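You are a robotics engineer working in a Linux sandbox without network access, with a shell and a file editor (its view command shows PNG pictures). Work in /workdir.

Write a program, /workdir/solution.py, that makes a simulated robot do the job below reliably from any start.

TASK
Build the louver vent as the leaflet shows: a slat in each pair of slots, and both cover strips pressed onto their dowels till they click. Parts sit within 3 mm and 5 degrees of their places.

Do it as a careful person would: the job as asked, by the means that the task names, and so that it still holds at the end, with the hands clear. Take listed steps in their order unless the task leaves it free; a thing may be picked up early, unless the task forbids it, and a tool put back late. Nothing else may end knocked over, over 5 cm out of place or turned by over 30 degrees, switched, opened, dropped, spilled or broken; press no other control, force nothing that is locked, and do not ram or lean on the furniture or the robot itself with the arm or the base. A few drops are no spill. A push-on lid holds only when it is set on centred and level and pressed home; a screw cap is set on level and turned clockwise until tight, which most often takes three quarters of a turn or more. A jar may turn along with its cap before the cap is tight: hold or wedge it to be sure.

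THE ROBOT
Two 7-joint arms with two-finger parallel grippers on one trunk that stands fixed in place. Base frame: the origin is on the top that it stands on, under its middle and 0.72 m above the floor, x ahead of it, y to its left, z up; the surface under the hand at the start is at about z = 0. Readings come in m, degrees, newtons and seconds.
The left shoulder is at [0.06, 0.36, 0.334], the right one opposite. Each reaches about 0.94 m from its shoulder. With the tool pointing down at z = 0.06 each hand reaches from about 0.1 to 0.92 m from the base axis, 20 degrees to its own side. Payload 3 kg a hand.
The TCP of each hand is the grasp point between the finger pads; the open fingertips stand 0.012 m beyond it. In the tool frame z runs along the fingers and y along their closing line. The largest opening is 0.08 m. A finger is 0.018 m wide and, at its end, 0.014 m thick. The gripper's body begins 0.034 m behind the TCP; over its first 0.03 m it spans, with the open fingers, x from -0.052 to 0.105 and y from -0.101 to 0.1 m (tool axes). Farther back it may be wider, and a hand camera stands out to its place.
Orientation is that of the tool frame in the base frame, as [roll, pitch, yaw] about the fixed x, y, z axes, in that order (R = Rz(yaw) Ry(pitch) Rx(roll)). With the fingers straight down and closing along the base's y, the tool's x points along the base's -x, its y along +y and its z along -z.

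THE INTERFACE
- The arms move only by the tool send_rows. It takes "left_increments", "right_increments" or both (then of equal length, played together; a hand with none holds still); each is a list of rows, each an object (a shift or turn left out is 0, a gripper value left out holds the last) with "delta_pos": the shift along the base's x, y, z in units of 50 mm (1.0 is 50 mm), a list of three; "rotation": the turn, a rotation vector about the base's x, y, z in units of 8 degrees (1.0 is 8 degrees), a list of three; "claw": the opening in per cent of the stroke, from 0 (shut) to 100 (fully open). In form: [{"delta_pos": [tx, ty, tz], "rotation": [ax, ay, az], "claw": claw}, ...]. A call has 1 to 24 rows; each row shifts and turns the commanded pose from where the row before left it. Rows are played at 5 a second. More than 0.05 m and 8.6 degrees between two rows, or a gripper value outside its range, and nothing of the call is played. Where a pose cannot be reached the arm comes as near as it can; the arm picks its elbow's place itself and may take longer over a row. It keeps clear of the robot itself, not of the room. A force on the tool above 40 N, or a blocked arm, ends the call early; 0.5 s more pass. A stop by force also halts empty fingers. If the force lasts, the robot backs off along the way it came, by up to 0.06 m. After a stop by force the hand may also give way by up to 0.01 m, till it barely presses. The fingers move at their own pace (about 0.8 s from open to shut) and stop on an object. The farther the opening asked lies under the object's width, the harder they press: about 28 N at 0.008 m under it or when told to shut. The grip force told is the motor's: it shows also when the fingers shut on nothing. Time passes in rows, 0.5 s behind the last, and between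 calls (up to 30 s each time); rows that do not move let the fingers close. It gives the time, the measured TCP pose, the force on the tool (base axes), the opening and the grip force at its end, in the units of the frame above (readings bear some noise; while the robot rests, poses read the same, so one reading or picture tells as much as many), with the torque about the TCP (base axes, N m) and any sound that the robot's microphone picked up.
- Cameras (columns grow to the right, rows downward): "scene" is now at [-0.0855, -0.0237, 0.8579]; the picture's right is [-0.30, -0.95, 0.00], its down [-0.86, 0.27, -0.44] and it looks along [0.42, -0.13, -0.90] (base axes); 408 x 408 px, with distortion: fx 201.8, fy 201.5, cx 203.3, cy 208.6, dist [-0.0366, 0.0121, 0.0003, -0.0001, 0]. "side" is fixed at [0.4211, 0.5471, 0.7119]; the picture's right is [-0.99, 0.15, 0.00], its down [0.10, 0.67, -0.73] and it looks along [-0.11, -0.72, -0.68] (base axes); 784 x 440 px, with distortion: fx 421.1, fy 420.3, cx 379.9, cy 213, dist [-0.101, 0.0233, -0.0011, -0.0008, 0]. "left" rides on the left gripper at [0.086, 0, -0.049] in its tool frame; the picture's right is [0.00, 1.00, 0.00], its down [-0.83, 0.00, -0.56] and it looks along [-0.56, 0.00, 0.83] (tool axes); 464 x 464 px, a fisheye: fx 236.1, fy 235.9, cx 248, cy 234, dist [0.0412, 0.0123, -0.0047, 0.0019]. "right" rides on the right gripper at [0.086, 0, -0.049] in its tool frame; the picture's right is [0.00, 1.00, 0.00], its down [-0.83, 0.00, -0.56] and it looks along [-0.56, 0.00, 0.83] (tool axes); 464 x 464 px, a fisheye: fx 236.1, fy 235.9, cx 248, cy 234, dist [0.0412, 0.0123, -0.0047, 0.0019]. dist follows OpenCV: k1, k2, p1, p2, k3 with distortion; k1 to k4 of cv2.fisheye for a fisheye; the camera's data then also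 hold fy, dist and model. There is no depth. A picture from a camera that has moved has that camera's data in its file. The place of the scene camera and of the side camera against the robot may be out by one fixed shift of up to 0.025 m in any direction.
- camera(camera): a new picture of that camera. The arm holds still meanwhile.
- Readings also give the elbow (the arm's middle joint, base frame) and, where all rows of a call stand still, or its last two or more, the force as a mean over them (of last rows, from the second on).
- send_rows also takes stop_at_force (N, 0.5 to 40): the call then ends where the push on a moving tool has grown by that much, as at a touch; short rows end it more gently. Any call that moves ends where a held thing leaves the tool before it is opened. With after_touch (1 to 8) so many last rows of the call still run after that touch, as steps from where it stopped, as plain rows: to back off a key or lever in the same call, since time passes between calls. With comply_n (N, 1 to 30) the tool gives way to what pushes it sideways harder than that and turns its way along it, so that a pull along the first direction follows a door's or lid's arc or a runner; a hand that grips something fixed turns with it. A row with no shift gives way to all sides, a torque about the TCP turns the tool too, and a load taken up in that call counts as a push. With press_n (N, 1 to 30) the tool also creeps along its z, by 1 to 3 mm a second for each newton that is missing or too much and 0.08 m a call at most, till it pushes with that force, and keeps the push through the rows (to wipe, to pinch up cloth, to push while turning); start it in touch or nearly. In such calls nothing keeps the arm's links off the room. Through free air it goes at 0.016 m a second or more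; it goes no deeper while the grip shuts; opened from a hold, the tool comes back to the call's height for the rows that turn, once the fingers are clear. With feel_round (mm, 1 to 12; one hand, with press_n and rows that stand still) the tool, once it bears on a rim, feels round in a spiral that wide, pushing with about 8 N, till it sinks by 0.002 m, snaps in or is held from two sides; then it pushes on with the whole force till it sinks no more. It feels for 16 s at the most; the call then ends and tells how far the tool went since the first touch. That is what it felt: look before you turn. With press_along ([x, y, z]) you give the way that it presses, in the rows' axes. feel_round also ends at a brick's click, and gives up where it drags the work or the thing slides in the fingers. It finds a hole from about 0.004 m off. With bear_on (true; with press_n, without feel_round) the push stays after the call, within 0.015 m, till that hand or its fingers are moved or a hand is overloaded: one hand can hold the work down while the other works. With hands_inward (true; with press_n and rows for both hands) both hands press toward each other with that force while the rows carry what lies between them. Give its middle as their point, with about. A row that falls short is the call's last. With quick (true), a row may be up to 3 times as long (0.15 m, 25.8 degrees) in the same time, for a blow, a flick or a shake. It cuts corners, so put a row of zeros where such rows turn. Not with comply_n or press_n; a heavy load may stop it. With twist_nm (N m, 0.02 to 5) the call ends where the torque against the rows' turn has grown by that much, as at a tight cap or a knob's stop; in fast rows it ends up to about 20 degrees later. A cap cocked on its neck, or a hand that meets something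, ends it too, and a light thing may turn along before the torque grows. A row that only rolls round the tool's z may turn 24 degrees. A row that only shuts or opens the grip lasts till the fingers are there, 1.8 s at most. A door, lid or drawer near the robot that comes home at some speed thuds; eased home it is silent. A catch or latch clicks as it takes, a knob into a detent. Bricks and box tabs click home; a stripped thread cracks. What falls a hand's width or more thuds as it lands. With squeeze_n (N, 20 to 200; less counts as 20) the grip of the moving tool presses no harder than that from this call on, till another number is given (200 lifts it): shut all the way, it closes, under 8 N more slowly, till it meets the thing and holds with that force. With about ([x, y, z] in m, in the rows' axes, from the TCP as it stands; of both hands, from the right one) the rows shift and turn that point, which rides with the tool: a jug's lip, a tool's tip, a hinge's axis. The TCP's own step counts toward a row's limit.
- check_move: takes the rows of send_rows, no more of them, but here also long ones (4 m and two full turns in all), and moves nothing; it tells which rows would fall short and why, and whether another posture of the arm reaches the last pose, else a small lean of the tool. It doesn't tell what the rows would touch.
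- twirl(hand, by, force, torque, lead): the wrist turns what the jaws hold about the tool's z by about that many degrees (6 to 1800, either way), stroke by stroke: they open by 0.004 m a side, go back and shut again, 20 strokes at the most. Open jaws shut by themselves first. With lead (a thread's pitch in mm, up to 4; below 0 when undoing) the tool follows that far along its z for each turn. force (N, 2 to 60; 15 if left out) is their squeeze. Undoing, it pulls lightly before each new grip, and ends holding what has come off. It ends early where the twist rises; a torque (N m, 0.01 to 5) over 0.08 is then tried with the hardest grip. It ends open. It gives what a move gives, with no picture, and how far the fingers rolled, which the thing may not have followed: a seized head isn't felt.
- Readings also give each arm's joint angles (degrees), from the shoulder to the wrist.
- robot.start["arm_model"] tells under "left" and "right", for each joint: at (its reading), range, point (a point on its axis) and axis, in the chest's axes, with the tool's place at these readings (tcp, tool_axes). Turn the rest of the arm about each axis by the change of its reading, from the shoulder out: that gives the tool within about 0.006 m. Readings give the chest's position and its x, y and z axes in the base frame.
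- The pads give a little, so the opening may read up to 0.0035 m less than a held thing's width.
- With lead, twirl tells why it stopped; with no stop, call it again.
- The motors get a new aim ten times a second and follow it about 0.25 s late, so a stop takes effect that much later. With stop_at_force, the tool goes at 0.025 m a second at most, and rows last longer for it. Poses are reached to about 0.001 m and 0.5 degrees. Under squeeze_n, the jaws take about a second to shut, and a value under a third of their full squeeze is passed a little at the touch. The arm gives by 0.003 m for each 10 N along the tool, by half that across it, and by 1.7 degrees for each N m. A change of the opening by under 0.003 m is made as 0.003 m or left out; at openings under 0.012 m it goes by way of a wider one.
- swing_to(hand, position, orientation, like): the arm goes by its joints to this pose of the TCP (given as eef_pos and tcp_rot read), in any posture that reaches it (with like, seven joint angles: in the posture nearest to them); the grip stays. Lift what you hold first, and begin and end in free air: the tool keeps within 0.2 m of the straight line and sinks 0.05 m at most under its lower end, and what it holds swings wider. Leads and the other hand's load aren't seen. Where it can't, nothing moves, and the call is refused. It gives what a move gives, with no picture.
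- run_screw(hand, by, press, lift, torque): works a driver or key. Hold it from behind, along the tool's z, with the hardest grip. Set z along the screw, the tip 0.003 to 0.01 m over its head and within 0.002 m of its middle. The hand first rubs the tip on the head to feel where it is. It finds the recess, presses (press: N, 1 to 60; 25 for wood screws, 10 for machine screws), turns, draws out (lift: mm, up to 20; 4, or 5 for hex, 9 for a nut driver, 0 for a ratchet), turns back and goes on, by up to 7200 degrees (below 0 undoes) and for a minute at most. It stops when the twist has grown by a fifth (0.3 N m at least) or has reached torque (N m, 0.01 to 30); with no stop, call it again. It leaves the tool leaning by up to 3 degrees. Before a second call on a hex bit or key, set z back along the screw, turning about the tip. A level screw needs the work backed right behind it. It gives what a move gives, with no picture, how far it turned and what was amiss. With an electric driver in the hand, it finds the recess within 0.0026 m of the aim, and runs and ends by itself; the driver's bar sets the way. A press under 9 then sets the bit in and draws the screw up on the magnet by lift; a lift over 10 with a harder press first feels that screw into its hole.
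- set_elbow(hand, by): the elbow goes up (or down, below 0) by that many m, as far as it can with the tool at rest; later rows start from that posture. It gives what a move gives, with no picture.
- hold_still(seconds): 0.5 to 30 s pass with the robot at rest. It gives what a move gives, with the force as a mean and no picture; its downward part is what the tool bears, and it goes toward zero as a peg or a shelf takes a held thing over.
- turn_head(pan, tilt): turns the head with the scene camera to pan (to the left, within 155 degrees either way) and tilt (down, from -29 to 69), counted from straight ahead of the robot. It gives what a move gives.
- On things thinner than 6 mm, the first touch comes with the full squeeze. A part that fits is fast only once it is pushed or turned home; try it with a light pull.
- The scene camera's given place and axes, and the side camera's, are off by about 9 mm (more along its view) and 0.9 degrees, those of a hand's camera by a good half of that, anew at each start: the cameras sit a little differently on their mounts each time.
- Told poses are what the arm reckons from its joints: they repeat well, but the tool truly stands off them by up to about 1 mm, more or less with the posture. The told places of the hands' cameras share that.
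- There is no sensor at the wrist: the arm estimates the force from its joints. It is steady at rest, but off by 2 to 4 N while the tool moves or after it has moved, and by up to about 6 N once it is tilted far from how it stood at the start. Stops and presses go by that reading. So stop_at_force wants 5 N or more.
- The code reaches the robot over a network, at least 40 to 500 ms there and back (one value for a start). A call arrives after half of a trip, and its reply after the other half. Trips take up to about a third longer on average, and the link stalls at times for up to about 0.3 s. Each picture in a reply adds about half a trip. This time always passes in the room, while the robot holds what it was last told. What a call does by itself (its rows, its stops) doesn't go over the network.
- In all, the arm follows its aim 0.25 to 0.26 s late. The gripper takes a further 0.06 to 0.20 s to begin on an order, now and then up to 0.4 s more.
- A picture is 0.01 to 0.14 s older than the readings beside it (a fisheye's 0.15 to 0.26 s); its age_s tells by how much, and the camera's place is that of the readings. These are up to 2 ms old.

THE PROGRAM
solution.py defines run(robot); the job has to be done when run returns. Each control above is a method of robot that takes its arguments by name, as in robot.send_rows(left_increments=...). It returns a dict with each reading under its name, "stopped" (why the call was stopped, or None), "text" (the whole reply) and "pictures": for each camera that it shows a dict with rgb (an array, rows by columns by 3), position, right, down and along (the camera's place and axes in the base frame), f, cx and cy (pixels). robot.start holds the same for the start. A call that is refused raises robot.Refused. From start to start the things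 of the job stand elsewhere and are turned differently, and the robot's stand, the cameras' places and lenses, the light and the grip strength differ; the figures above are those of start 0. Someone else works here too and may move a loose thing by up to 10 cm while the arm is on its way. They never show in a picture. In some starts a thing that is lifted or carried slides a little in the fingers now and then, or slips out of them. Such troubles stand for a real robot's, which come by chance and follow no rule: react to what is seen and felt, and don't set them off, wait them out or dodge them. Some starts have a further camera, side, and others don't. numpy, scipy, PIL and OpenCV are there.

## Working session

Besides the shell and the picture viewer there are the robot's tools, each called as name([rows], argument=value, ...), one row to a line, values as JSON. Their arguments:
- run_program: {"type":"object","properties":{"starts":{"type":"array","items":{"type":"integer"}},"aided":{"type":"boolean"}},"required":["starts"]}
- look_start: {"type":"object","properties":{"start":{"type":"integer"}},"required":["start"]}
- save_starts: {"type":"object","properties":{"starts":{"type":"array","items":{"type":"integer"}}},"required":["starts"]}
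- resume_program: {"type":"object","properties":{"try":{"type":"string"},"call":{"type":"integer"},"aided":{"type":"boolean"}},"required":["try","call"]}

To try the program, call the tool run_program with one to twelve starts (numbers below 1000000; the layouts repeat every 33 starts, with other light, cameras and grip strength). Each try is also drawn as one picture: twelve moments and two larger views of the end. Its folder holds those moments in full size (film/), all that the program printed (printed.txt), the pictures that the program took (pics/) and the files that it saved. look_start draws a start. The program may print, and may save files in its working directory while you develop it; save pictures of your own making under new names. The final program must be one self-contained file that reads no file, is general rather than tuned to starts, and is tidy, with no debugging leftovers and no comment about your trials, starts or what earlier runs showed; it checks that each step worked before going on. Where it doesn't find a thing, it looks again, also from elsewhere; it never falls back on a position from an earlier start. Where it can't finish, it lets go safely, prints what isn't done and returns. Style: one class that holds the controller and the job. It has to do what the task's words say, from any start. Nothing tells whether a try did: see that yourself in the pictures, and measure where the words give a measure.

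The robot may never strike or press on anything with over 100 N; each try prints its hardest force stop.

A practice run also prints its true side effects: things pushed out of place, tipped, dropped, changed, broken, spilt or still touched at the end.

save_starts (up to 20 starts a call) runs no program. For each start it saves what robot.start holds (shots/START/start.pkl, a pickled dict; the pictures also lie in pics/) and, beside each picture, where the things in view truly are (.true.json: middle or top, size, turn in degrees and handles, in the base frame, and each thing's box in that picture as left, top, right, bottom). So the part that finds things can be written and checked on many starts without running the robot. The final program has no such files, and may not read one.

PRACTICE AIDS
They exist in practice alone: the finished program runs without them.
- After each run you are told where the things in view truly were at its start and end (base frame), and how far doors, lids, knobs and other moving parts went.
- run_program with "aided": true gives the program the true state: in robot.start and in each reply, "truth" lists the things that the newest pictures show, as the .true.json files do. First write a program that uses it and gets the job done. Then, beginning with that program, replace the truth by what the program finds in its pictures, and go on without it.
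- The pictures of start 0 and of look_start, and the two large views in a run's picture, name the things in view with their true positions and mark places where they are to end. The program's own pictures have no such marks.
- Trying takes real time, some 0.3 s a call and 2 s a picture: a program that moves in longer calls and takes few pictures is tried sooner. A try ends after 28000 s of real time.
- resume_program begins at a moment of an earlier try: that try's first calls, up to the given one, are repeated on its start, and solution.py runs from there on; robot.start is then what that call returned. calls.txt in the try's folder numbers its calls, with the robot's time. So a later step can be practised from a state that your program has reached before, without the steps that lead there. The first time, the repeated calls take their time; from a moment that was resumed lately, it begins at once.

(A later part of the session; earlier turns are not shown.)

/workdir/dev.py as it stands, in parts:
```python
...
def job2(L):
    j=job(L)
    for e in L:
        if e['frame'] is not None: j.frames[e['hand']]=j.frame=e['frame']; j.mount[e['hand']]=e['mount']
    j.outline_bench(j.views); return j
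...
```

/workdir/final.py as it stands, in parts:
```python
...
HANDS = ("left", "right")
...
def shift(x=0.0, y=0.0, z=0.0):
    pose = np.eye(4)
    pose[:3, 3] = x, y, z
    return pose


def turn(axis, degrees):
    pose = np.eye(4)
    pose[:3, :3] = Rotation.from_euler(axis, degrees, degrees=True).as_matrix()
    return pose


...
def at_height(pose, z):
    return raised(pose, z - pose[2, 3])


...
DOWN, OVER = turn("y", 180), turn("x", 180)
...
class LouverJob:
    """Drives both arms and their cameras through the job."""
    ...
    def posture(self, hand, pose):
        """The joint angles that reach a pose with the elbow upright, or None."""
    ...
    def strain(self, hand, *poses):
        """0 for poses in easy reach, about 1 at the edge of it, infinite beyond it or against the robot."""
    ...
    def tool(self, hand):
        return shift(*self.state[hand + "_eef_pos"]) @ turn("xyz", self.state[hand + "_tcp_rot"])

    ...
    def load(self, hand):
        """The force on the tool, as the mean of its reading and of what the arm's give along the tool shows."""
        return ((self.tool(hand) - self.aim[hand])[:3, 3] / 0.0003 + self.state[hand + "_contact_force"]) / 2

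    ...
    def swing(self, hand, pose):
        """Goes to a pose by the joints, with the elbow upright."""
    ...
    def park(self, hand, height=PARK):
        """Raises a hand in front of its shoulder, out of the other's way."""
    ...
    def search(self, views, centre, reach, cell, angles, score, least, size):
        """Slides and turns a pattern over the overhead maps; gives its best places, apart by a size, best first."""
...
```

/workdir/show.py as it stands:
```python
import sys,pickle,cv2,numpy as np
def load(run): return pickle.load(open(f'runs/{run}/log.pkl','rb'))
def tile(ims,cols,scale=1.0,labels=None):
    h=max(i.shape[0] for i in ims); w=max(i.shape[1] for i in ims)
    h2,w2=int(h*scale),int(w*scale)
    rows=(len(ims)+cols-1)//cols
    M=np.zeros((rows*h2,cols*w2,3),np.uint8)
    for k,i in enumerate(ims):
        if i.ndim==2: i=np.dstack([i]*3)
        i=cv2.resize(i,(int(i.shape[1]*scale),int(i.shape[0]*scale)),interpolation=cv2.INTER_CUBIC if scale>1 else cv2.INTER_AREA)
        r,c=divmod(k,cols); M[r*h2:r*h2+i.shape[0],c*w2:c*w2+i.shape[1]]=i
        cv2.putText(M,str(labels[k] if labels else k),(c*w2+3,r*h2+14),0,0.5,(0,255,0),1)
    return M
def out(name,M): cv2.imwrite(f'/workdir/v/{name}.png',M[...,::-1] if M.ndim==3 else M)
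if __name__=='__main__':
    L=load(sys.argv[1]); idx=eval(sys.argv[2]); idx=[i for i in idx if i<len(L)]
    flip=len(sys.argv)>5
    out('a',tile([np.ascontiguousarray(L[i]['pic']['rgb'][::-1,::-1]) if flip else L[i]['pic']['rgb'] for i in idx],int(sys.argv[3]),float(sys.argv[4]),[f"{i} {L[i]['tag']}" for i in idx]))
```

```bash
cd /workdir && cat src/90_dev.py; cat build.sh; cat dev.py; cat res.py; cat ev.py
```

```text
# ======================= DEV ONLY =======================
def run(robot):
    import pickle, traceback, sys, random
    log, events, trail, flags = [], [], [], []
    rnd = random.Random(str(robot.start['left_eef_pos']) + str(robot.start['chest position']) + str(CFG.get('seed')))
    class Dev(LouverJob):
        fuse = None; drops = 0; offset = 0
        def look(self, hand):
            self.send(hand, [{}])
            r = self.robot.camera(camera=hand)
            tag = sys._getframe(1).f_code.co_name
            tag = sys._getframe(2).f_code.co_name if tag == '<listcomp>' else tag
            log.append(dict(tag=tag, hand=hand, pic=r['pictures'][hand], tool=self.tool(hand), truth=r.get('truth'), opening=self.opening(hand),
                            state={k: v for k, v in self.state.items() if k not in ('pictures', 'truth', 'arm_model')}, mount=self.mount[hand].copy(),
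                            frame=self.frames.get(hand), fits=[],
                            world={k: list(getattr(self, k)) for k in ('empty', 'slats', 'strips', 'grooves', 'covers')}, lost=self.lost))
            events.append(f"{self.state['clock']:.1f} look#{len(log)-1} {tag} {hand}")
            return self.develop(hand, r['pictures'][hand], self.tool(hand), self.opening(hand))
        def fit(self, views, edges, channel, pose, doubt, mount_doubt=(0, 0)):
            f = super().fit(views, edges, channel, pose, doubt, mount_doubt)
            log[-1]['fits'].append((edges.astype(np.float32), pose, f.pose, f.met))
            d = inv(pose) @ f.pose
            if len(log[-1]['fits']) < 4: events.append(f"      fit n={len(edges)} met={f.met:.2f} {np.round(d[:3,3]*1e3,1)} {np.round(Rotation.from_matrix(d[:3,:3]).as_rotvec(degrees=True),1)}")
            return f
        def note(self, r):
            super().note(r)
            fr = sys._getframe(1); names = []
            while fr and len(names) < 4:
                if fr.f_code.co_name not in ('send', 'note', 'wrapped') and fr.f_code.co_name not in names: names.append(fr.f_code.co_name)
                fr = fr.f_back
            extra = [l[:200] for l in r['text'].split('\n') if l.startswith(('heard', 'stopped')) or 'felt' in l or 'first touch' in l or 'short' in l or 'out of reach' in l]
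            h = self.last
            events.append(f"{r['clock']:.1f} {'<'.join(names[:3])} {h[0]} {np.round(np.array(r[h+'_eef_pos'])*1e3,1).tolist()} {r[h+'_tcp_rot']} F={r[h+'_contact_force']} o={r[h+'_opening']} q={np.round(r[h+'_joint angles']).astype(int).tolist()} {extra or ''}")
            if 'left the tool' in str(r['stopped']): flag('SLIP')
            if 'passed its limit' in str(r['stopped']): flag('HIT ' + '<'.join(names[:3]))
            if r.get('truth'): trail.append((r['clock'], r['truth']))
        def send(self, hand, rows, **o):
            self.last = hand
            if self.state['clock'] > CFG.get('limit', 1500): CFG['limit'] = 1e9; raise RuntimeError('time')
            if self.fuse is not None and any('delta_pos' in r for r in rows):
                if len(rows) > self.fuse:
                    rows = [dict(r) for r in rows[:self.fuse + 3]]; rows[self.fuse]['claw'] = (self.opening(hand) + 0.02) / 0.0008
                    self.fuse = None; self.drops += 1
                    super().send(hand, rows, **o); events.append('!! forced drop')
                    super().send(hand, [{}, {}, {'claw': 0}]); self.state['stopped'] = 'forced'
                    return
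                self.fuse -= len(rows)
            super().send(hand, rows, **o)
        def swing(self, hand, pose):
            self.last = hand; refusal.clear(); ok = super().swing(hand, pose)
            if not ok: flag(f"swing failed {hand} {np.round(pose[:3,3],3)}"); events.append(f'!! {refusal}')
            return ok
        def insert_slat(self, plan):
            fresh = plan.groove is not None
            if fresh and rnd.random() < CFG.get('slat', 0): self.fuse = rnd.randrange(0, CFG.get('span', 22))
            self.offset = rnd.choice((-1, 1)) * rnd.uniform(*CFG.get('off', (0.004, 0.004))) if fresh and rnd.random() < CFG.get('miss', 0) else 0
            self.blind = bool(self.offset) and rnd.random() < CFG.get('blind', 0)
            if self.blind: events.append('!! blind')
            try: return super().insert_slat(plan)
            finally: self.fuse = None; self.blind = False
        blind = False
        def load(self, hand):
            f = super().load(hand); events.append(f"      load {f @ self.tool(hand)[:3, 2]:.2f}"); return f * (not self.blind)
        def measure_frame(self, view):
            f = super().measure_frame(view); off, self.offset = self.offset, 0
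            if f is None: flag('frame lost'); return None
            if np.ndim(off) == 0: off = shift(y=off)
            if np.abs(off - np.eye(4)).max() > 0: events.append(f'!! forced miss {off[:2, 3] * 1e3} {heading(off[:, 0]):.2f}')
            return f @ off
        def set_strip(self, plan, rail):
            if rnd.random() < CFG.get('strip', 0): self.fuse = rnd.randrange(0, 20)
            if CFG.get('smiss'): a = rnd.uniform(0, 6.28); self.offset = shift(0.002 * math.cos(a), 0.002 * math.sin(a)) @ turn('z', rnd.uniform(-.5, .5))
            try: return super().set_strip(plan, rail)
            finally: self.fuse = None
        def climb(self, views, size, pose):
            r = super().climb(views, size, pose); log[-1].setdefault('climbs', []).append((pose, *r)); return r
        def find_stray(self, size, centre):
            p = super().find_stray(size, centre); log[-1]['stray'] = (size, centre, p)
            flag(f"stray#{len(log)-1}" + (' none' if p is None else ''), p is None); return p
        def drag(self, size, pose): flag('drag'); return super().drag(size, pose)
    def flag(text, show=True):
        events.append('!! ' + text)
        if show: flags.append(f"{job.state['clock']:.0f}s {text}")
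    def watch(name, bad):
        f = getattr(Dev, name)
        def wrapped(self, *a, **k):
            r = f(self, *a, **k)
            if bad(r): flag(name + ' x')
            return r
        setattr(Dev, name, wrapped)
    for name in ('take', 'insert_slat', 'slat_is_home', 'press_strip', 'travel', 'sweep'): watch(name, lambda r: not r)
    for name in ('locate_slat', 'locate_strip', 'hand_over'): watch(name, lambda r: r is None)
    class Spy:
        def __getattr__(self, name):
            f = getattr(robot, name)
            if name not in ('swing_to', 'send_rows'): return f
            def call(**k):
                try: return f(**k)
                except robot.Refused as e:
                    refusal.append(str(e)[:300])
                    if name == 'send_rows': flag('REFUSED ' + str(e)[:100])
                    raise
            return call
    refusal = []
    if 'parent' in CFG:
        import base64
        snap = pickle.loads(base64.b64decode(SNAP)); start = robot.start
        Dev.read_arm = lambda self, h: SimpleNamespace(**snap['arm'][h]); Dev.read_mount = lambda self, h: snap['mount'][h]
        job = Dev(Spy()); job.__dict__.update({k: v for k, v in snap.items() if k not in ('arm', 'state')})
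        CFG['limit'] += start['clock']; job.last = 'left'
        for name in ('survey', 'outline_bench', 'list_slats', 'list_strips'):
            setattr(job, name, lambda *a, name=name: delattr(job, name))
        if not job.empty: job.build_slats = lambda: None
    else: job = Dev(Spy())
    if CFG.get('skip'):
        job.empty = []; job.build_slats = lambda: None
    try: job.run()
    except Exception: traceback.print_exc(file=sys.stdout)
    if log: log[0]['start'] = robot.start; log[0]['trail'] = trail; log[0]['parent'] = CFG.get('parent')
    pickle.dump(log, open('log.pkl', 'wb')); open('events.txt', 'w').write('\n'.join(events) + '\n')
    print('empty', job.empty, 'covers', len(job.covers), 'forced', job.drops, '; '.join(flags[:8]))
#!/bin/bash
cd /workdir; cat src/10_head.py src/30_arm.py src/40_vision.py src/50_job.py > final.py
if [ "$1" = final ]; then cp final.py solution.py; else cat final.py src/90_dev.py > solution.py; echo "CFG = dict($1)" >> solution.py; fi
python3 -m py_compile solution.py && wc -l final.py; true
import importlib.util,sys,glob,time,os
from show import *
np.set_printoptions(suppress=True,linewidth=200,precision=2)
src=''.join(open(f'/workdir/src/{n}.py').read() for n in ('10_head','30_arm','40_vision','50_job'))
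exec(compile(src,'sol','exec'))
def job(L):
    while L[0].get('parent'): L=load(L[0]['parent'])
    j=LouverJob(SimpleNamespace(start=L[0]['start']))
    j.mount={h:j.read_mount(h) for h in HANDS}; j.arm={h:j.read_arm(h) for h in HANDS}
    j.views=[j.develop(e['hand'],e['pic'],e['tool'],e['opening']) for e in L[:2]]
    return j
def V(j,e): return j.develop(e['hand'],e['pic'],e['tool'],e['opening'])
RUNS=['010_start0']+[f'012_start{s}' for s in (28,7,16,1,3,4,5)]
def truth(e,name): return [t for t in e['truth'] if t['name']==name]
def g8(x,lo=0,hi=1): return np.clip((x-lo)/(hi-lo)*255,0,255).astype(np.uint8)
light=lambda v:v.light
brown=lambda v:v.brown
def six(T): return np.r_[T[:3,3]*1e3,Rotation.from_matrix(T[:3,:3]).as_rotvec(degrees=True)]
def calib(j,L,verbose=False,n=4):
    f=j.search(j.views,(0.35,0,0.025),0.5,0.005,range(0,180,4),j.frame_score,0.1,(0.3,0.2))[0][1]
    E=j.frame_edges(); j.frames={}
    t=[t for t in L[0]['start']['truth'] if t['name']=='louver frame'][0]; j.true=shift(*t['centre'][:2])@turn('z',t['yaw'])
    for h in HANDS:
        vs=[V(j,e) for e in L if e['tag']=='cal' and e['hand']==h][:n]
        c=at_height(j.search(vs[:1],f[:3,3],0.04,0.002,heading(f[:,0])+np.arange(-5,6),j.frame_score,0.1,(0.3,0.2))[0][1],0)
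        r=[j.fit(vs[:1],E,light,c@turn('z',a)@shift(z=z),(.004,.004,.005,.7,.7,1.0)) for a in (0,180) for z in (-.009,0,.009)]
        b=max(r,key=lambda x:x.met)
        flat=shift(*b.pose[:2,3])@turn('z',heading(b.pose[:,0]))
        m0=j.mount[h]; j.mount[h]=inv(vs[0].tool)@shift(z=-b.pose[2,3])@j.camera(vs[0])
        r2=j.fit(vs,E,light,flat,(.003,.003,.0001,.03,.03,.3),(.003,.5))
        j.mount[h]=j.mount[h]@r2.mount; m=inv(m0)@j.mount[h]
        r3=j.fit(vs,E,light,r2.pose,(.001,.001,.0001,.02,.02,.1),(.001,.2))
        j.mount[h]=j.mount[h]@r3.mount; j.frames[h]=r3.pose
        if verbose: print(' ',h[0],np.round([x.met for x in r+[r2,r3]],2),six(inv(j.true)@r3.pose),six(m@r3.mount),np.abs(six(r3.mount)).max().round(2))
def draw(j,v,items,scale=2,box=None):
    im=cv2.resize((v.rgb*(0.6+0.4*v.clear[...,None])).astype(np.uint8),None,fx=scale,fy=scale,interpolation=cv2.INTER_CUBIC)
    for (E,p),c in zip(items,[(0,255,0),(0,255,255),(255,0,255)]):
        for u,w in (j.project(v,carry(p,E[:,0]))+0.5)*scale-0.5:
            if 0<=u<im.shape[1] and 0<=w<im.shape[0]: cv2.circle(im,(int(round(u)),int(round(w))),1,c,-1)
    return im if box is None else np.ascontiguousarray(im[box[1]*scale:box[3]*scale,box[0]*scale:box[2]*scale])
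def job2(L):
    j=job(L)
    for e in L:
        if e['frame'] is not None: j.frames[e['hand']]=j.frame=e['frame']; j.mount[e['hand']]=e['mount']
    j.outline_bench(j.views); return j
def near(p,T):
    if not T: return 999
    return min(np.linalg.norm(np.array(t['centre'][:2])-p[:2,3]) for t in T)*1e3
def held_truth(e,name):
    T=[t for t in e['truth'] if t['name']==name]
    return min(T,key=lambda t:np.linalg.norm(np.array(t['centre'])-e['tool'][:3,3])) if T else None
def restore(j,e):
    for k,v in e['world'].items(): setattr(j,k,list(v))
def desc(p,size=None):
    size=size or FLAT
    c=carry(p,(0,0,size[2]/2))*1e3
    return f"[{c[0]:.1f},{c[1]:.1f},{c[2]:.1f}] yaw{(heading(p[:,0])+90)%180-90:.1f} pitch{math.degrees(math.asin(np.clip(p[2,0],-1,1))):.1f} roll{math.degrees(math.asin(np.clip(p[2,1],-1,1))):.1f}"
def tdesc(e,p,name):
    T=[t for t in e['truth'] if t['name']==name]
    t=min(T,key=lambda t:np.linalg.norm(np.array(t['centre'])-p)); return f"{np.round(np.array(t['centre'])*1e3).astype(int).tolist()} yaw{t['yaw']} tilt{t['tilt']} z{np.round(np.array(t['foot_top_z'])*1e3).astype(int).tolist()}"
# res.py RUN k 'cfg': dev solution that goes on from look k of a run; prints the call to resume at
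from dev import *
import base64,subprocess,re
run,k=sys.argv[1],int(sys.argv[2]); L=load(run); j=job2(L); e=L[k]
snap=dict(e['world']); snap.update(lost=e['lost'],frame=j.frame,frames=j.frames,mount=j.mount,bench=j.bench,leaflet=j.leaflet,bench_colour=j.bench_colour,arm={h:vars(a) for h,a in j.arm.items()},state=e['state'])
subprocess.run(['./build.sh',sys.argv[3]+f",parent='{run}'"])
open('solution.py','a').write(f"SNAP = {base64.b64encode(pickle.dumps(snap))!r}\n")
calls=[l.split() for l in open(f'runs/{run}/calls.txt') if re.match(r'\d+ ',l)]
c=min((c for c in calls if c[3]=='send_rows'),key=lambda c:abs(float(c[1])-e['state']['clock'])); print('resume',run,'call',c, e['tag'])
import sys,re
run=sys.argv[1]; pat=sys.argv[2] if len(sys.argv)>2 else r'!!|stopped'; b=int(sys.argv[3]) if len(sys.argv)>3 else 2; a=int(sys.argv[4]) if len(sys.argv)>4 else 0
L=open(f'/workdir/runs/{run}/events.txt').read().split('\n')
if pat[0]=='@':
    t0,t1=map(float,pat[1:].split('-')); keep=set(); t=0
    for i,l in enumerate(L):
        m=re.match(r'(\d+\.\d)',l)
        if m: t=float(m.group(1))
        if t0<=t<=t1: keep.add(i)
else: keep={k for i,l in enumerate(L) if re.search(pat,l) for k in range(i-b,i+a+1)}
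last=-1
for i in sorted(keep):
    if 0<=i<len(L):
        l=L[i]
        if re.match(r'[\d.]+ look<',l): continue
        l=l.replace('; the commanded pose is now the measured one','').replace('swing<swing','swing').replace(', ',',').replace('.0,',',').replace('.0]',']')
        l=re.sub(r'\s+',' ',l)
        print(('\n' if i>last+2 and last>=0 else '')+l[:230]); last=i
```

```bash
cd /workdir && ls runs | tail -15; ls runs/050_start147 | head; python3 ev.py 050_start147 '!!' 1 0 | tail -90 | cut -c1-260
```

```text
049_start111
049_start116
049_start120
050_start124
050_start125
050_start126
050_start127
050_start128
050_start129
050_start130
050_start131
050_start132
050_start147
050_start148
050_start160
calls.txt
events.txt
film
film.png
log.pkl
pics
printed.txt
solution.py
510.4 move<travel<fetch r [111.7,162.7,93.9] [179.8,0.3,106.1] F=[-0.6,-0.2,0] o=0.0341 q=[80,20,4,132,-4,28,-199] ["right hand out of reach,approached as far as the arm can: row 3 (row 3: the arm would meet the robot's body; shor
!! travel x

543.0 move<take<fetch r [135.5,82.7,46.6] [180,-20,-74.2] F=[-1.3,0.9,0.5] o=0.0341 q=[76,24,6,132,-15,43,-11] 
!! take x

570.6 look#48 look_round right
!! stray#48
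579.6 move<withdraw<travel r [249.4,7.3,159.9] [180,-19.9,180] F=[-1.8,0.2,-0.5] o=0.0344 q=[56,0,1,146,23,47,40] 
!! swing failed right [0.072 0.137 0.125]
!! ['it found no way there; nothing moved']
582.2 swing<travel<fetch r [160.7,72.1,142] [-176.5,-10,141.6] F=[-1.7,0.1,-0.8] o=0.0344 q=[65,3,10,148,21,30,96] 
!! swing failed right [0.072 0.137 0.125]
!! ['it found no way there; nothing moved']
!! travel x

609.9 look#52 look_round right
!! stray#52
618.6 move<withdraw<travel r [240.7,-55.1,160.6] [-180,-20.3,180] F=[-2,-0.4,0.5] o=0.0344 q=[52,-8,1,156,23,47,36] 
!! swing failed right [0.075 0.134 0.125]
!! ['it found no way there; nothing moved']
621.4 swing<travel<fetch r [157,39.2,142.3] [-174.1,-5.6,141.8] F=[-1,0.6,0.2] o=0.0344 q=[59,-1,16,152,14,33,101] 
!! swing failed right [0.075 0.134 0.125]
!! ['it found no way there; nothing moved']
!! travel x

648.1 look#56 look_round right
!! stray#56
!! drag

693.0 look#60 look_round right
!! stray#60
701.6 move<withdraw<travel r [245.2,-46.5,160.1] [-180,-20.1,-179.8] F=[-1.5,0.1,1.1] o=0.0335 q=[55,-6,-1,154,22,47,37] 
!! swing failed right [0.068 0.151 0.125]
!! ['it found no way there; nothing moved']
704.1 swing<travel<fetch r [156,52.8,142.5] [-176.5,-9.7,141.8] F=[-0.5,0.2,0] o=0.0335 q=[63,0,12,152,21,29,95] 
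!! swing failed right [0.068 0.151 0.125]
!! ['it found no way there; nothing moved']
!! travel x

732.0 look#64 look_round right
!! stray#64
739.8 move<withdraw<travel r [240.2,-55.9,159.8] [-179.9,-20.3,179.9] F=[-1.8,-0.5,-0.3] o=0.0341 q=[52,-8,1,156,23,47,36] 
!! swing failed right [0.076 0.119 0.125]
!! ['it found no way there; nothing moved']
742.3 swing<travel<fetch r [158.4,32.2,142.8] [-176.9,-10.5,141.4] F=[-0.4,-0.9,0.5] o=0.0341 q=[67,-3,8,155,24,28,92] 
!! swing failed right [0.076 0.119 0.125]
!! ['it found no way there; nothing moved']
!! travel x

769.2 look#68 look_round right
!! stray#68
!! drag

790.3 bear<drag<fetch_or_drag r [108,56.9,24.1] [180,0.1,14.4] F=[-1,0.2,1.1] o=0.0006 q=[48,26,26,146,-47,15,-77] ['stopped in row 6 (right hand): the force on the tool passed its limit at 40 N (the readings are from after the st
!! HIT bear<drag<fetch_or_drag

821.3 look#72 look_round right
!! stray#72
!! drag

863.0 look#76 look_round right
!! stray#76

880.9 move<travel<fetch r [49.1,145.3,98.8] [161.7,9.6,102.8] F=[-0.8,0.9,-0.1] o=0.0344 q=[25,67,79,125,-84,88,-138] ["right hand out of reach,approached as far as the arm can: row 6 (row 6: the arm would meet the robot's body; s
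!! travel x

912.8 look#80 look_round right
!! stray#80
!! drag

954.4 look#84 look_round right
!! stray#84

985.1 move<take<fetch r [63.6,132.9,47.4] [162.4,-9.8,109] F=[0.1,0.1,-0.4] o=0.0341 q=[83,24,2,136,-76,13,-128] 
!! take x
```

```bash
cd /workdir && python3 ev.py 050_start147 '@470-600' | cut -c1-250; python3 - <<'E'
from dev import *
L=load('050_start147'); j=job2(L)
for h in HANDS:
    print(h, j.arm[h].limits.tolist()); print(j.arm[h].points, j.arm[h].axes)
print(j.frame, j.leaflet)
print(L[0]['start']['text'][:3000])
E
```

```text
470.0 move<withdraw<bring r [250.4,-3.4,105.3] [179.9,-10.2,-89.1] F=[-1.7,0.9,-1.5] o=0.0251 q=[51,6,12,149,-11,34,-19] 
471.9 move<sweep<<genexpr> r [426.3,-29.9,104.5] [179.9,-9.8,-90] F=[-2.6,1.5,-1.3] o=0.0251 q=[39,17,4,134,-14,37,-36] 
473.2 move<bring<set_strip r [425.6,-30,72.3] [179.9,-9.9,-89.9] F=[-1.4,-0.5,-0.3] o=0.0251 q=[42,21,1,133,-14,33,-35] 
474.2 look#41 present right
 fit n=144 met=0.87 [ 0.1 0.1 -0.1] [-0. -0.4 0.1]
 fit n=144 met=0.87 [ 0. 0. -0.] [-0. -0. 0.]
 fit n=390 met=0.93 [-0.7 0.9 0.1] [-0.1 0. -0. ]
477.0 move<set_strip<build_strips r [478.9,-29.4,73.3] [180,-10.4,-89.9] F=[-1.5,0.6,-0.9] o=0.0251 q=[39,26,1,125,-14,37,-39] 
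478.4 move<settle<set_strip r [479.2,-28.7,65.6] [180,-10.3,-89.9] F=[-0.7,0.1,-1.1] o=0.0251 q=[39,27,1,125,-14,36,-39] 
479.8 move<settle<set_strip r [479,-29.3,66.6] [180,-10.4,-89.9] F=[-1.4,0.4,-0.8] o=0.0251 q=[39,27,1,125,-14,36,-39] 
481.8 move<set_strip<build_strips r [479.1,-29.2,52.5] [180,-10.1,-89.9] F=[-0.9,0,2] o=0.0251 q=[39,28,1,124,-14,34,-38] 
483.1 grip<set_strip<build_strips r [478.8,-29.5,50.2] [180,-10.2,-89.9] F=[-1.4,0.1,-0.4] o=0.0341 q=[39,29,0,124,-14,34,-38] 
484.1 move<lift_off<set_strip r [478.3,-29.3,80.9] [180,-10.1,-89.9] F=[-0.7,0.1,-1] o=0.0341 q=[38,24,1,125,-14,38,-39] 
485.4 grip<press_strip<build_strips r [478.6,-29.5,80.7] [180,-10.2,-89.9] F=[-0.6,0.4,-0.9] o=0.0 q=[38,25,1,125,-14,38,-39] 
486.9 move<press_strip<build_strips r [480.2,20.9,75.9] [179.6,-0.3,-90] F=[-0.8,-0.5,-0.9] o=0.0 q=[35,28,7,123,-6,30,-44] 
489.1 move<press_strip<build_strips r [479.7,20.7,61.6] [179.6,-0.2,-90] F=[-0.9,-0.2,0.6] o=0.0 q=[35,30,7,122,-7,29,-43] ["stopped in row 7 (right hand): the force on the tool changed by as much as was asked; the commanded pose 
491.6 bear<press_strip<build_strips r [480.4,21.3,61.2] [179.9,0,-90] F=[-2.1,-2.6,16.9] o=0.0 q=[35,30,7,123,-7,28,-43] 
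494.2 bear<press_strip<build_strips r [480.4,21.3,61.1] [-180,0.1,-90] F=[-1.5,-1.5,22.5] o=0.0 q=[35,30,7,123,-7,28,-43] 
496.8 bear<press_strip<build_strips r [480.1,20.9,60.2] [-180,0.1,-90] F=[-4.4,-1.8,31.1] o=0.0 q=[35,30,7,123,-7,28,-43] ['heard: snap']
499.3 bear<press_strip<build_strips r [478.2,19.2,60.4] [179.8,-0.1,-89.9] F=[-0.2,1,5.6] o=0.0 q=[35,29,7,123,-7,28,-43] 
500.3 move<lift_off<press_strip r [476.8,17.8,87] [179.8,0,-90] F=[-1.1,0.2,-0.6] o=0.0 q=[34,26,8,124,-6,31,-44] 
502.2 grip<fetch<fetch_or_drag r [476.8,18.1,87] [179.8,-0.1,-89.9] F=[-1,0.2,-0.4] o=0.0341 q=[34,26,8,124,-6,31,-44] 
504.0 move<withdraw<travel r [394.4,18.5,125.9] [-180,0,-90] F=[-0.8,-0.3,0.5] o=0.0341 q=[37,13,11,136,-5,30,-38] 
509.0 swing<travel<fetch r [112.4,163,125.4] [179.8,0.2,106.2] F=[-1,0,0] o=0.0341 q=[80,16,4,132,-3,32,-200] 
510.4 move<travel<fetch r [111.7,162.7,93.9] [179.8,0.3,106.1] F=[-0.6,-0.2,0] o=0.0341 q=[80,20,4,132,-4,28,-199] ["right hand out of reach,approached as far as the arm can: row 3 (row 3: the arm would meet the robot's body; shor
!! travel x
512.3 swing<park<survey l [340.5,360,500.1] [-179.8,-20.1,-179.9] F=[1.3,1.3,2] o=0.0121 q=[0,-35,0,125,0,110,0] 
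513.7 move<withdraw<park r [111.9,162.2,125] [179.8,0.2,106.1] F=[-1.4,-0.3,-0.3] o=0.0341 q=[79,16,6,132,-3,32,-199] 
519.4 swing<park<survey r [339.7,-359.7,499.6] [-179.9,-19.8,180] F=[-1.9,0.2,0.8] o=0.0341 q=[0,-36,0,125,0,110,0] 
520.4 look#42 survey left
521.8 look#43 survey right
524.3 grip<fetch<fetch_or_drag r [339.8,-359.5,499.9] [-179.9,-19.8,-179.9] F=[-1.7,-0.2,0.7] o=0.0341 q=[0,-36,0,125,0,110,0] 
526.2 swing<park<travel l [340.2,360.3,659.5] [-179.8,-19.9,-179.9] F=[0.6,0.4,0.9] o=0.0121 q=[0,-24,0,90,0,133,0] 
529.2 swing<travel<fetch r [226.1,83.5,124.7] [180,-20.1,-75.9] F=[-1.9,0.8,0.2] o=0.0341 q=[70,16,3,130,-14,53,-21] 
531.1 move<travel<fetch r [135.4,83.2,76.4] [180,-20.2,-75.9] F=[-1.6,0.6,-1.2] o=0.0341 q=[74,20,8,133,-14,47,-11] 
532.1 look#44 fetch right
 fit n=144 met=1.00 [-4.9 1.6 0.1] [-0. -0. 0.]
533.5 move<take<fetch r [135.3,82.3,76.8] [-180,-20.1,-74.1] F=[-1.1,0.4,-0.7] o=0.0341 q=[74,20,8,133,-14,47,-12] 
536.0 move<take<fetch r [135.5,82.9,37.7] [-180,-20.1,-74.2] F=[-1.9,1,-0.7] o=0.0341 q=[77,25,5,132,-15,42,-11] 
537.3 move<settle<take r [135.5,82.7,37.3] [-180,-20.1,-74.2] F=[-2,1.3,-1.2] o=0.0341 q=[77,25,5,132,-15,42,-11] 
539.1 move<take<fetch r [135.6,82,16.4] [-180,-20.1,-74.1] F=[-1.9,1.5,-1.6] o=0.0341 q=[77,29,5,131,-16,40,-10] 
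540.4 grip<take<fetch r [135.5,82,16.5] [180,-20.1,-74.2] F=[-2,1.5,-1.6] o=0.0 q=[77,28,5,131,-16,40,-10] 
541.8 grip<take<fetch r [135.5,82,16.5] [-180,-20.1,-74.1] F=[-1.9,1.4,-1.6] o=0.0341 q=[77,28,5,131,-16,40,-10] 
543.0 move<take<fetch r [135.5,82.7,46.6] [180,-20,-74.2] F=[-1.3,0.9,0.5] o=0.0341 q=[76,24,6,132,-15,43,-11] 
!! take x
545.2 move<withdraw<look_round r [227.5,82.7,124.9] [179.9,-20.1,-74.1] F=[-0.3,1.2,-1.1] o=0.0341 q=[68,16,4,130,-15,53,-22] 
546.6 grip<look_round<find_stray r [227,82.7,124.7] [180,-20.1,-74.1] F=[-0.6,0.7,-1.2] o=0.08 q=[68,16,4,130,-15,53,-22] 
547.8 move<withdraw<travel r [236,82.3,124.4] [179.9,-20.1,-74.2] F=[-1,1.8,-0.9] o=0.08 q=[68,16,4,129,-15,53,-23] 
550.5 swing<travel<look_round r [216.2,117.3,219.9] [180,-19.8,179.9] F=[-1.5,-0.7,0.7] o=0.08 q=[65,5,2,129,22,56,53] 
551.8 move<travel<look_round r [186.8,116.9,220.4] [179.9,-19.8,-180] F=[-1.1,-0.5,-0.5] o=0.08 q=[66,3,4,132,23,54,55] 
552.8 look#45 look_round right
554.3 move<withdraw<travel r [216,117.1,220] [180,-19.9,-180] F=[-1.1,-0.1,0.3] o=0.08 q=[64,5,2,129,22,56,53] 
555.6 swing<travel<look_round r [240,172.3,159.5] [-179.9,-19.9,-180] F=[-1.3,0,0.2] o=0.08 q=[66,20,0,118,23,53,51] 
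557.2 move<travel<look_round r [186.7,227.8,159.7] [180,-19.8,-180] F=[-1.7,-0.2,0.8] o=0.08 q=[70,25,3,111,22,52,58] 
558.2 look#46 look_round right
560.2 move<withdraw<travel r [239.5,172.1,159.8] [179.8,-19.9,-179.9] F=[-0.9,-0.1,0.5] o=0.08 q=[66,20,2,118,23,52,51] 
561.6 swing<travel<look_round r [193.9,117.5,159.6] [179.8,-19.7,-180] F=[-0.9,0.7,0.4] o=0.08 q=[66,10,3,132,25,47,51] 
563.4 move<travel<look_round r [96.6,117.3,159.8] [179.9,-19.8,180] F=[-1.7,-0.8,1.6] o=0.08 q=[72,7,10,138,28,42,59] 
564.3 look#47 look_round right
566.5 move<withdraw<travel r [194.8,117.2,159.5] [180,-19.9,180] F=[-0.7,-0.6,0] o=0.08 q=[65,11,5,132,25,47,51] 
568.1 swing<travel<look_round r [249.7,7.3,160.4] [179.9,-19.8,180] F=[-1.1,0.8,0] o=0.08 q=[57,0,0,146,23,47,40] 
569.6 move<travel<look_round r [186.8,7.6,160] [179.9,-19.8,180] F=[-0.3,-0.2,-0.1] o=0.08 q=[61,-4,5,152,27,44,44] 
570.6 look#48 look_round right
!! stray#48
578.1 grip<fetch<fetch_or_drag r [187,7.6,159.9] [179.9,-19.8,180] F=[-0.4,-0.2,-0.2] o=0.0344 q=[61,-4,5,152,27,44,44] 
579.6 move<withdraw<travel r [249.4,7.3,159.9] [180,-19.9,180] F=[-1.8,0.2,-0.5] o=0.0344 q=[56,0,1,146,23,47,40] 
!! swing failed right [0.072 0.137 0.125]
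!! ['it found no way there; nothing moved']
582.2 swing<travel<fetch r [160.7,72.1,142] [-176.5,-10,141.6] F=[-1.7,0.1,-0.8] o=0.0344 q=[65,3,10,148,21,30,96] 
!! swing failed right [0.072 0.137 0.125]
!! ['it found no way there; nothing moved']
!! travel x
584.0 move<withdraw<look_round r [235.3,72.1,142.1] [-176.4,-10.2,141.7] F=[-1,-0.1,0.1] o=0.0344 q=[60,6,6,143,18,33,88] 
585.5 grip<look_round<find_stray r [234.4,72.1,142.2] [-176.5,-10.1,141.7] F=[-1.1,0,-0.2] o=0.08 q=[60,6,6,143,18,33,88] 
586.7 move<withdraw<travel r [239,72.4,142.5] [-176.5,-10.1,141.7] F=[-0.9,0.5,-0.2] o=0.08 q=[60,7,6,142,18,33,88] 
588.6 swing<travel<look_round r [240.9,54.9,219.9] [-180,-20.1,179.9] F=[-1.5,0.2,0.6] o=0.08 q=[55,-2,6,137,21,56,47] 
590.2 move<travel<look_round r [154.2,54.5,219.6] [179.9,-20.1,180] F=[-0.7,-0.2,0.6] o=0.08 q=[60,-8,12,145,26,53,53] 
591.2 look#49 look_round right
593.2 move<withdraw<travel r [241.2,54.7,220] [-180,-20.2,180] F=[-0.7,-0.4,0.3] o=0.08 q=[54,-2,7,137,22,56,47] 
594.6 swing<travel<look_round r [194.8,138,160.1] [-179.9,-20.1,180] F=[-0.5,-0.7,1.2] o=0.08 q=[68,13,2,128,25,48,52] 
595.9 move<travel<look_round r [153.8,164.9,159.5] [-180,-20.1,180] F=[-0.7,0.2,0.7] o=0.08 q=[71,15,5,126,25,47,57] 
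596.9 look#50 look_round right
598.6 move<withdraw<travel r [194.4,137.5,160] [179.8,-20.2,-180] F=[-1.5,-1.2,0.7] o=0.08 q=[67,13,3,129,25,48,52] 
600.0 swing<travel<look_round r [230.5,54.4,160.4] [179.7,-20.1,-180] F=[-1.5,0.3,0.2] o=0.08 q=[62,5,0,140,25,47,44] 
left [[-164.0, 164.0], [-99.0, 99.0], [-164.0, 164.0], [6.0, 174.0], [-164.0, 164.0], [-33.0, 179.0], [-209.0, 119.0]]
[[0.06 0.36 0.33]
 [0.06 0.36 0.33]
 [0.09 0.35 0.65]
 [0.17 0.33 0.64]
 [0.54 0.22 0.56]
 [0.54 0.22 0.56]
 [0.62 0.19 0.45]] [[ 0.    0.   -1.  ]
 [ 0.2   0.98  0.  ]
 [-0.1   0.02 -0.99]
 [ 0.29  0.96 -0.01]
 [-0.87  0.27  0.41]
 [ 0.29  0.96 -0.  ]
 [-0.    0.    1.  ]]
right [[-164.0, 164.0], [-99.0, 99.0], [-164.0, 164.0], [6.0, 174.0], [-164.0, 164.0], [-33.0, 179.0], [-209.0, 119.0]]
[[ 0.06 -0.36  0.33]
 [ 0.06 -0.36  0.33]
 [-0.04 -0.37  0.63]
 [ 0.04 -0.35  0.66]
 [ 0.41 -0.31  0.54]
 [ 0.41 -0.31  0.54]
 [ 0.5  -0.3   0.43]] [[ 0.    0.    1.  ]
 [-0.06  1.    0.  ]
 [-0.31 -0.02  0.95]
 [-0.13  0.99 -0.02]
 [ 0.86  0.1  -0.5 ]
 [-0.12  0.99  0.  ]
 [ 0.    0.   -1.  ]]
[[ 0.    1.    0.    0.39]
 [-1.    0.    0.    0.02]
 [ 0.   -0.    1.   -0.  ]
 [ 0.    0.    0.    1.  ]] [[ 1.   -0.    0.    0.54]
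 [ 0.    1.    0.    0.07]
 [ 0.    0.    1.   -0.  ]
 [ 0.    0.    0.    1.  ]]
clock: 0.0
left_eef_pos: [0.622, 0.1922, 0.3485]
left_tcp_rot: [180.0, 0.0, -179.9]
left_contact_force: [0.0, 0.0, 0.0]
left_ft_torque: [0.0, 0.0, 0.0]
left_opening: 0.08
left_grip_force: 0.1
left_joint angles: [11.3, 6.0, 5.6, 108.5, -0.6, 65.5, 17.2]
left_elbow: [0.1712, 0.33, 0.6398]
right_eef_pos: [0.4994, -0.2972, 0.3336]
right_tcp_rot: [179.9, 0.0, -179.9]
right_contact_force: [0.0, 0.0, 0.0]
right_ft_torque: [0.0, 0.0, 0.0]
right_opening: 0.08
right_grip_force: 0.1
right_joint angles: [3.3, -17.9, 4.5, 137.7, 1.7, 60.2, 6.7]
right_elbow: [0.041, -0.3551, 0.6601]
chest position: [0.0001, 0.0001, 0.3339]
chest axes: [[1.0, 0.0004, 0.0], [-0.0004, 1.0, 0.0], [0.0, 0.0, 1.0]]
head pan, tilt: [3.9, 66.6]
```

View /workdir/runs/050_start147/film.png

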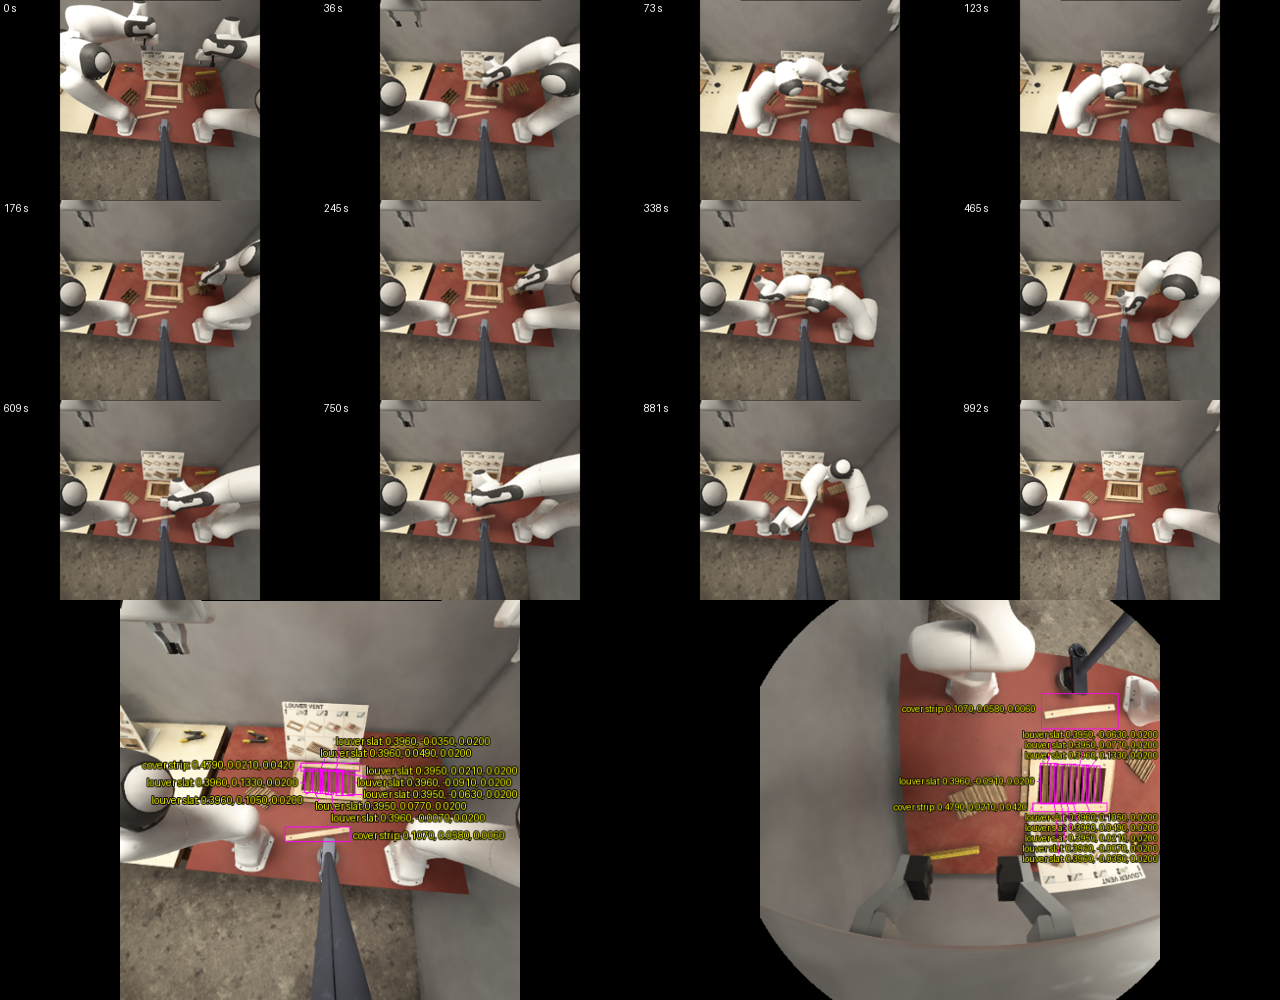

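```bash
cd /workdir && mkdir -p src_bak12 && cp src/* src_bak12/ && cat > src/91_probe.py <<'E'


def run(robot):
    import pickle, time
    job = LouverJob(robot); out = []
    job.park('left'); job.park('right')
    hand = 'right'; t0 = time.time(); rnd = np.random.default_rng(1)
    for yaw in range(-180, 180, 30):
        gate = shift(0.27, 0.0, 0.125) @ turn('z', yaw) @ OVER
        if not job.swing(hand, gate):
            print('no gate', yaw); continue
        here = job.tool(hand)
        for k in range(110):
            x, y, dy, pitch = rnd.uniform(0.03, 0.2), rnd.uniform(-0.26, 0.3), rnd.uniform(-15, 15), rnd.choice([0, 0, 10, 20, -10])
            goal = shift(x, y, 0.012) @ turn('z', yaw + dy) @ OVER @ turn('y', pitch)
            path = [at_height(goal, 0.125)] + [at_height(goal, z) for z in (0.09, 0.06, 0.035, 0.012)]
            side = shift(0.27 - x, np.clip(y, -0.2, 0.2) - y) @ path[0]
            rows = job.rows(here, [side], 0.1, 30) + job.rows(side, path[:1], 0.04, 30) + job.rows(path[0], path[1:], 0.05, 30)
            try: r = robot.check_move(right_increments=rows)
            except robot.Refused as e: r = {'text': 'REFUSED ' + str(e)}
            out.append(dict(goal=goal, n=len(rows), gate=here, q=job.state['right_joint angles'], r={k: v for k, v in r.items() if k != 'pictures'}))
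            if yaw == -180 and k < 6: print(np.round(goal[:3, 3], 3), len(rows), r['text'][:500])
    print(time.time() - t0, list(r))
    pickle.dump(dict(out=out, start=robot.start), open('probe.pkl', 'wb'))
    job.park(hand)
E
cat final.py src/91_probe.py > solution.py; python3 -m py_compile solution.py
```

```text
(no output)
```

run_program(starts=[147])

```text
start 147: the program ran to its end; ended at 404 s after 1335 calls; force stops 0; side effects: none; picture: runs/051_start147/film.png
truly, at the start (base frame, m): louver slat middle [0.33, 0.429, 0.031], turned -124.0 degrees; louver slat middle [0.308, 0.395, 0.031], turned -124.0 degrees; louver slat middle [0.286, 0.362, 0.031], turned -124.0 degrees; louver slat middle [0.264, 0.329, 0.031], turned -124.0 degrees; louver slat middle [0.419, -0.268, 0.031], turned -67.0 degrees; louver slat middle [0.435, -0.305, 0.031], turned -67.0 degrees; louver slat middle [0.451, -0.341, 0.031], turned -67.0 degrees; louver slat middle [0.466, -0.378, 0.031], turned -67.0 degrees; louver slat middle [0.482, -0.415, 0.031], turned -67.0 degrees; cover strip middle [0.126, 0.116, 0.006], turned 106.0 degrees; cover strip middle [0.221, 0.047, 0.006], turned -89.0 degrees; leaflet middle [0.635, 0.065, 0.133], turned -90.0 degrees; slat stand middle [0.451, -0.341, 0.012], turned 23.0 degrees; folding rule middle [0.68, -0.45, 0.017], turned -80.0 degrees; louver frame middle [0.395, 0.02, 0.023], turned -90.0 degrees
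truly, at the end (base frame, m): louver slat middle [0.33, 0.429, 0.031], turned -124.0 degrees; louver slat middle [0.308, 0.395, 0.031], turned -124.0 degrees; louver slat middle [0.286, 0.362, 0.031], turned -124.0 degrees; louver slat middle [0.264, 0.329, 0.031], turned -124.0 degrees; louver slat middle [0.419, -0.268, 0.031], turned -67.0 degrees; louver slat middle [0.435, -0.305, 0.031], turned -67.0 degrees; louver slat middle [0.451, -0.341, 0.031], turned -67.0 degrees; louver slat middle [0.466, -0.378, 0.031], turned -67.0 degrees; louver slat middle [0.482, -0.415, 0.031], turned -67.0 degrees; cover strip middle [0.126, 0.116, 0.006], turned 106.0 degrees; cover strip middle [0.221, 0.047, 0.006], turned -89.0 degrees
[0.117 0.272 0.012] 12 right hand would fall short: row 6, 7, 8, 9, 10, 11, 12 (row 6: the arm would meet the other arm; short by 0.027 m and 0.0 degrees; no clear posture reaches the last pose from here)
[ 0.083 -0.023  0.012] 10 right hand would fall short: row 9, 10 (row 9: the arm would meet the robot's body; short by 0.023 m and 0.0 degrees; no clear posture reaches the last pose from here; it does with the tool turned by [8.0, 12.0, 2.0] degrees about the base axes)
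[0.1   0.048 0.012] 10 right hand would fall short: row 7, 8, 9, 10 (row 7: the arm would meet the robot's body; short by 0.02 m and 0.0 degrees; another posture of the arm reaches the last pose)
[ 0.121 -0.075  0.012] 9 every row is in reach
[ 0.082 -0.006  0.012] 10 right hand would fall short: row 6, 7, 8, 9, 10 (row 6: the arm would meet the robot's body; short by 0.027 m and 0.0 degrees; no clear posture reaches the last pose from here)
[ 0.065 -0.113  0.012] 12 right hand would fall short: row 8, 12 (row 8: joint 4 at its end (1 is at the shoulder); short by 0.019 m and 0.0 degrees; no clear posture reaches the last pose from here; it does with the tool turned by [-2.0, 15.0, 0.0] degrees about the base axes)
881.7295305728912 ['stopped', 'text', 'right hand would fall short', 'pictures']
```

```bash
cd /workdir && cat > q60.py <<'E'
from dev import *
import pickle,re,collections
P=pickle.load(open('runs/051_start147/probe.pkl','rb'))
j=LouverJob(SimpleNamespace(start=P['start'])); j.frame=shift(0.395,0.02)@turn('z',-90)
D=[]
for o in P['out']:
    t=o['r']['text']; g=o['goal']
    ok='every row' in t
    why='' if ok else re.search(r'\(row \d+: ([^;]*);',t).group(1)[:28]
    rows=[] if ok else [int(x) for x in re.findall(r'\d+',t.split('short: row')[1].split('(')[0])]
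    last=ok or o['n'] not in rows
    alt='alt' if 'another posture' in t else 'none' if 'no clear' in t else ''
    s=j.strain('right',g,at_height(g,0.125))
    D.append(dict(g=g,ok=ok,why=why,alt=alt,s=s,last=last,first=(rows[0]-o['n']) if rows else 0,q=j.posture('right',g),t=t))
pickle.dump(D,open('probeD.pkl','wb'))
c=collections.Counter((d['s']<9,d['ok'],d['why'],d['alt']) for d in D)
for k in sorted(c): print(k,c[k])
E
python3 q60.py
```

```text
(False, False, 'joint 1 at its end (1 is at ', 'none') 1
(False, False, 'joint 1, 7 at its end (1 is ', 'alt') 1
(False, False, 'joint 2, 4 at its end (1 is ', 'alt') 9
(False, False, 'joint 2, 4 at its end (1 is ', 'none') 12
(False, False, 'joint 2, 4, 7 at its end (1 ', 'alt') 1
(False, False, 'joint 3, 4 at its end (1 is ', 'none') 1
(False, False, 'joint 4 at its end (1 is at ', 'alt') 90
(False, False, 'joint 4 at its end (1 is at ', 'none') 110
(False, False, 'joint 4, 7 at its end (1 is ', 'alt') 16
(False, False, 'joint 4, 7 at its end (1 is ', 'none') 14
(False, False, 'joint 7 at its end (1 is at ', 'alt') 10
(False, False, 'joint 7 at its end (1 is at ', 'none') 11
(False, False, 'the arm would meet the other', 'alt') 19
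(False, False, 'the arm would meet the other', 'none') 197
(False, False, 'the arm would meet the robot', 'alt') 77
(False, False, 'the arm would meet the robot', 'none') 282
(False, True, '', '') 144
(np.True_, False, 'the arm would meet the other', 'alt') 4
(np.True_, False, 'the arm would meet the other', 'none') 1
(True, False, 'the arm would meet the robot', 'alt') 1
(True, False, 'the arm would meet the robot', 'none') 27
(np.True_, True, '', '') 292
```

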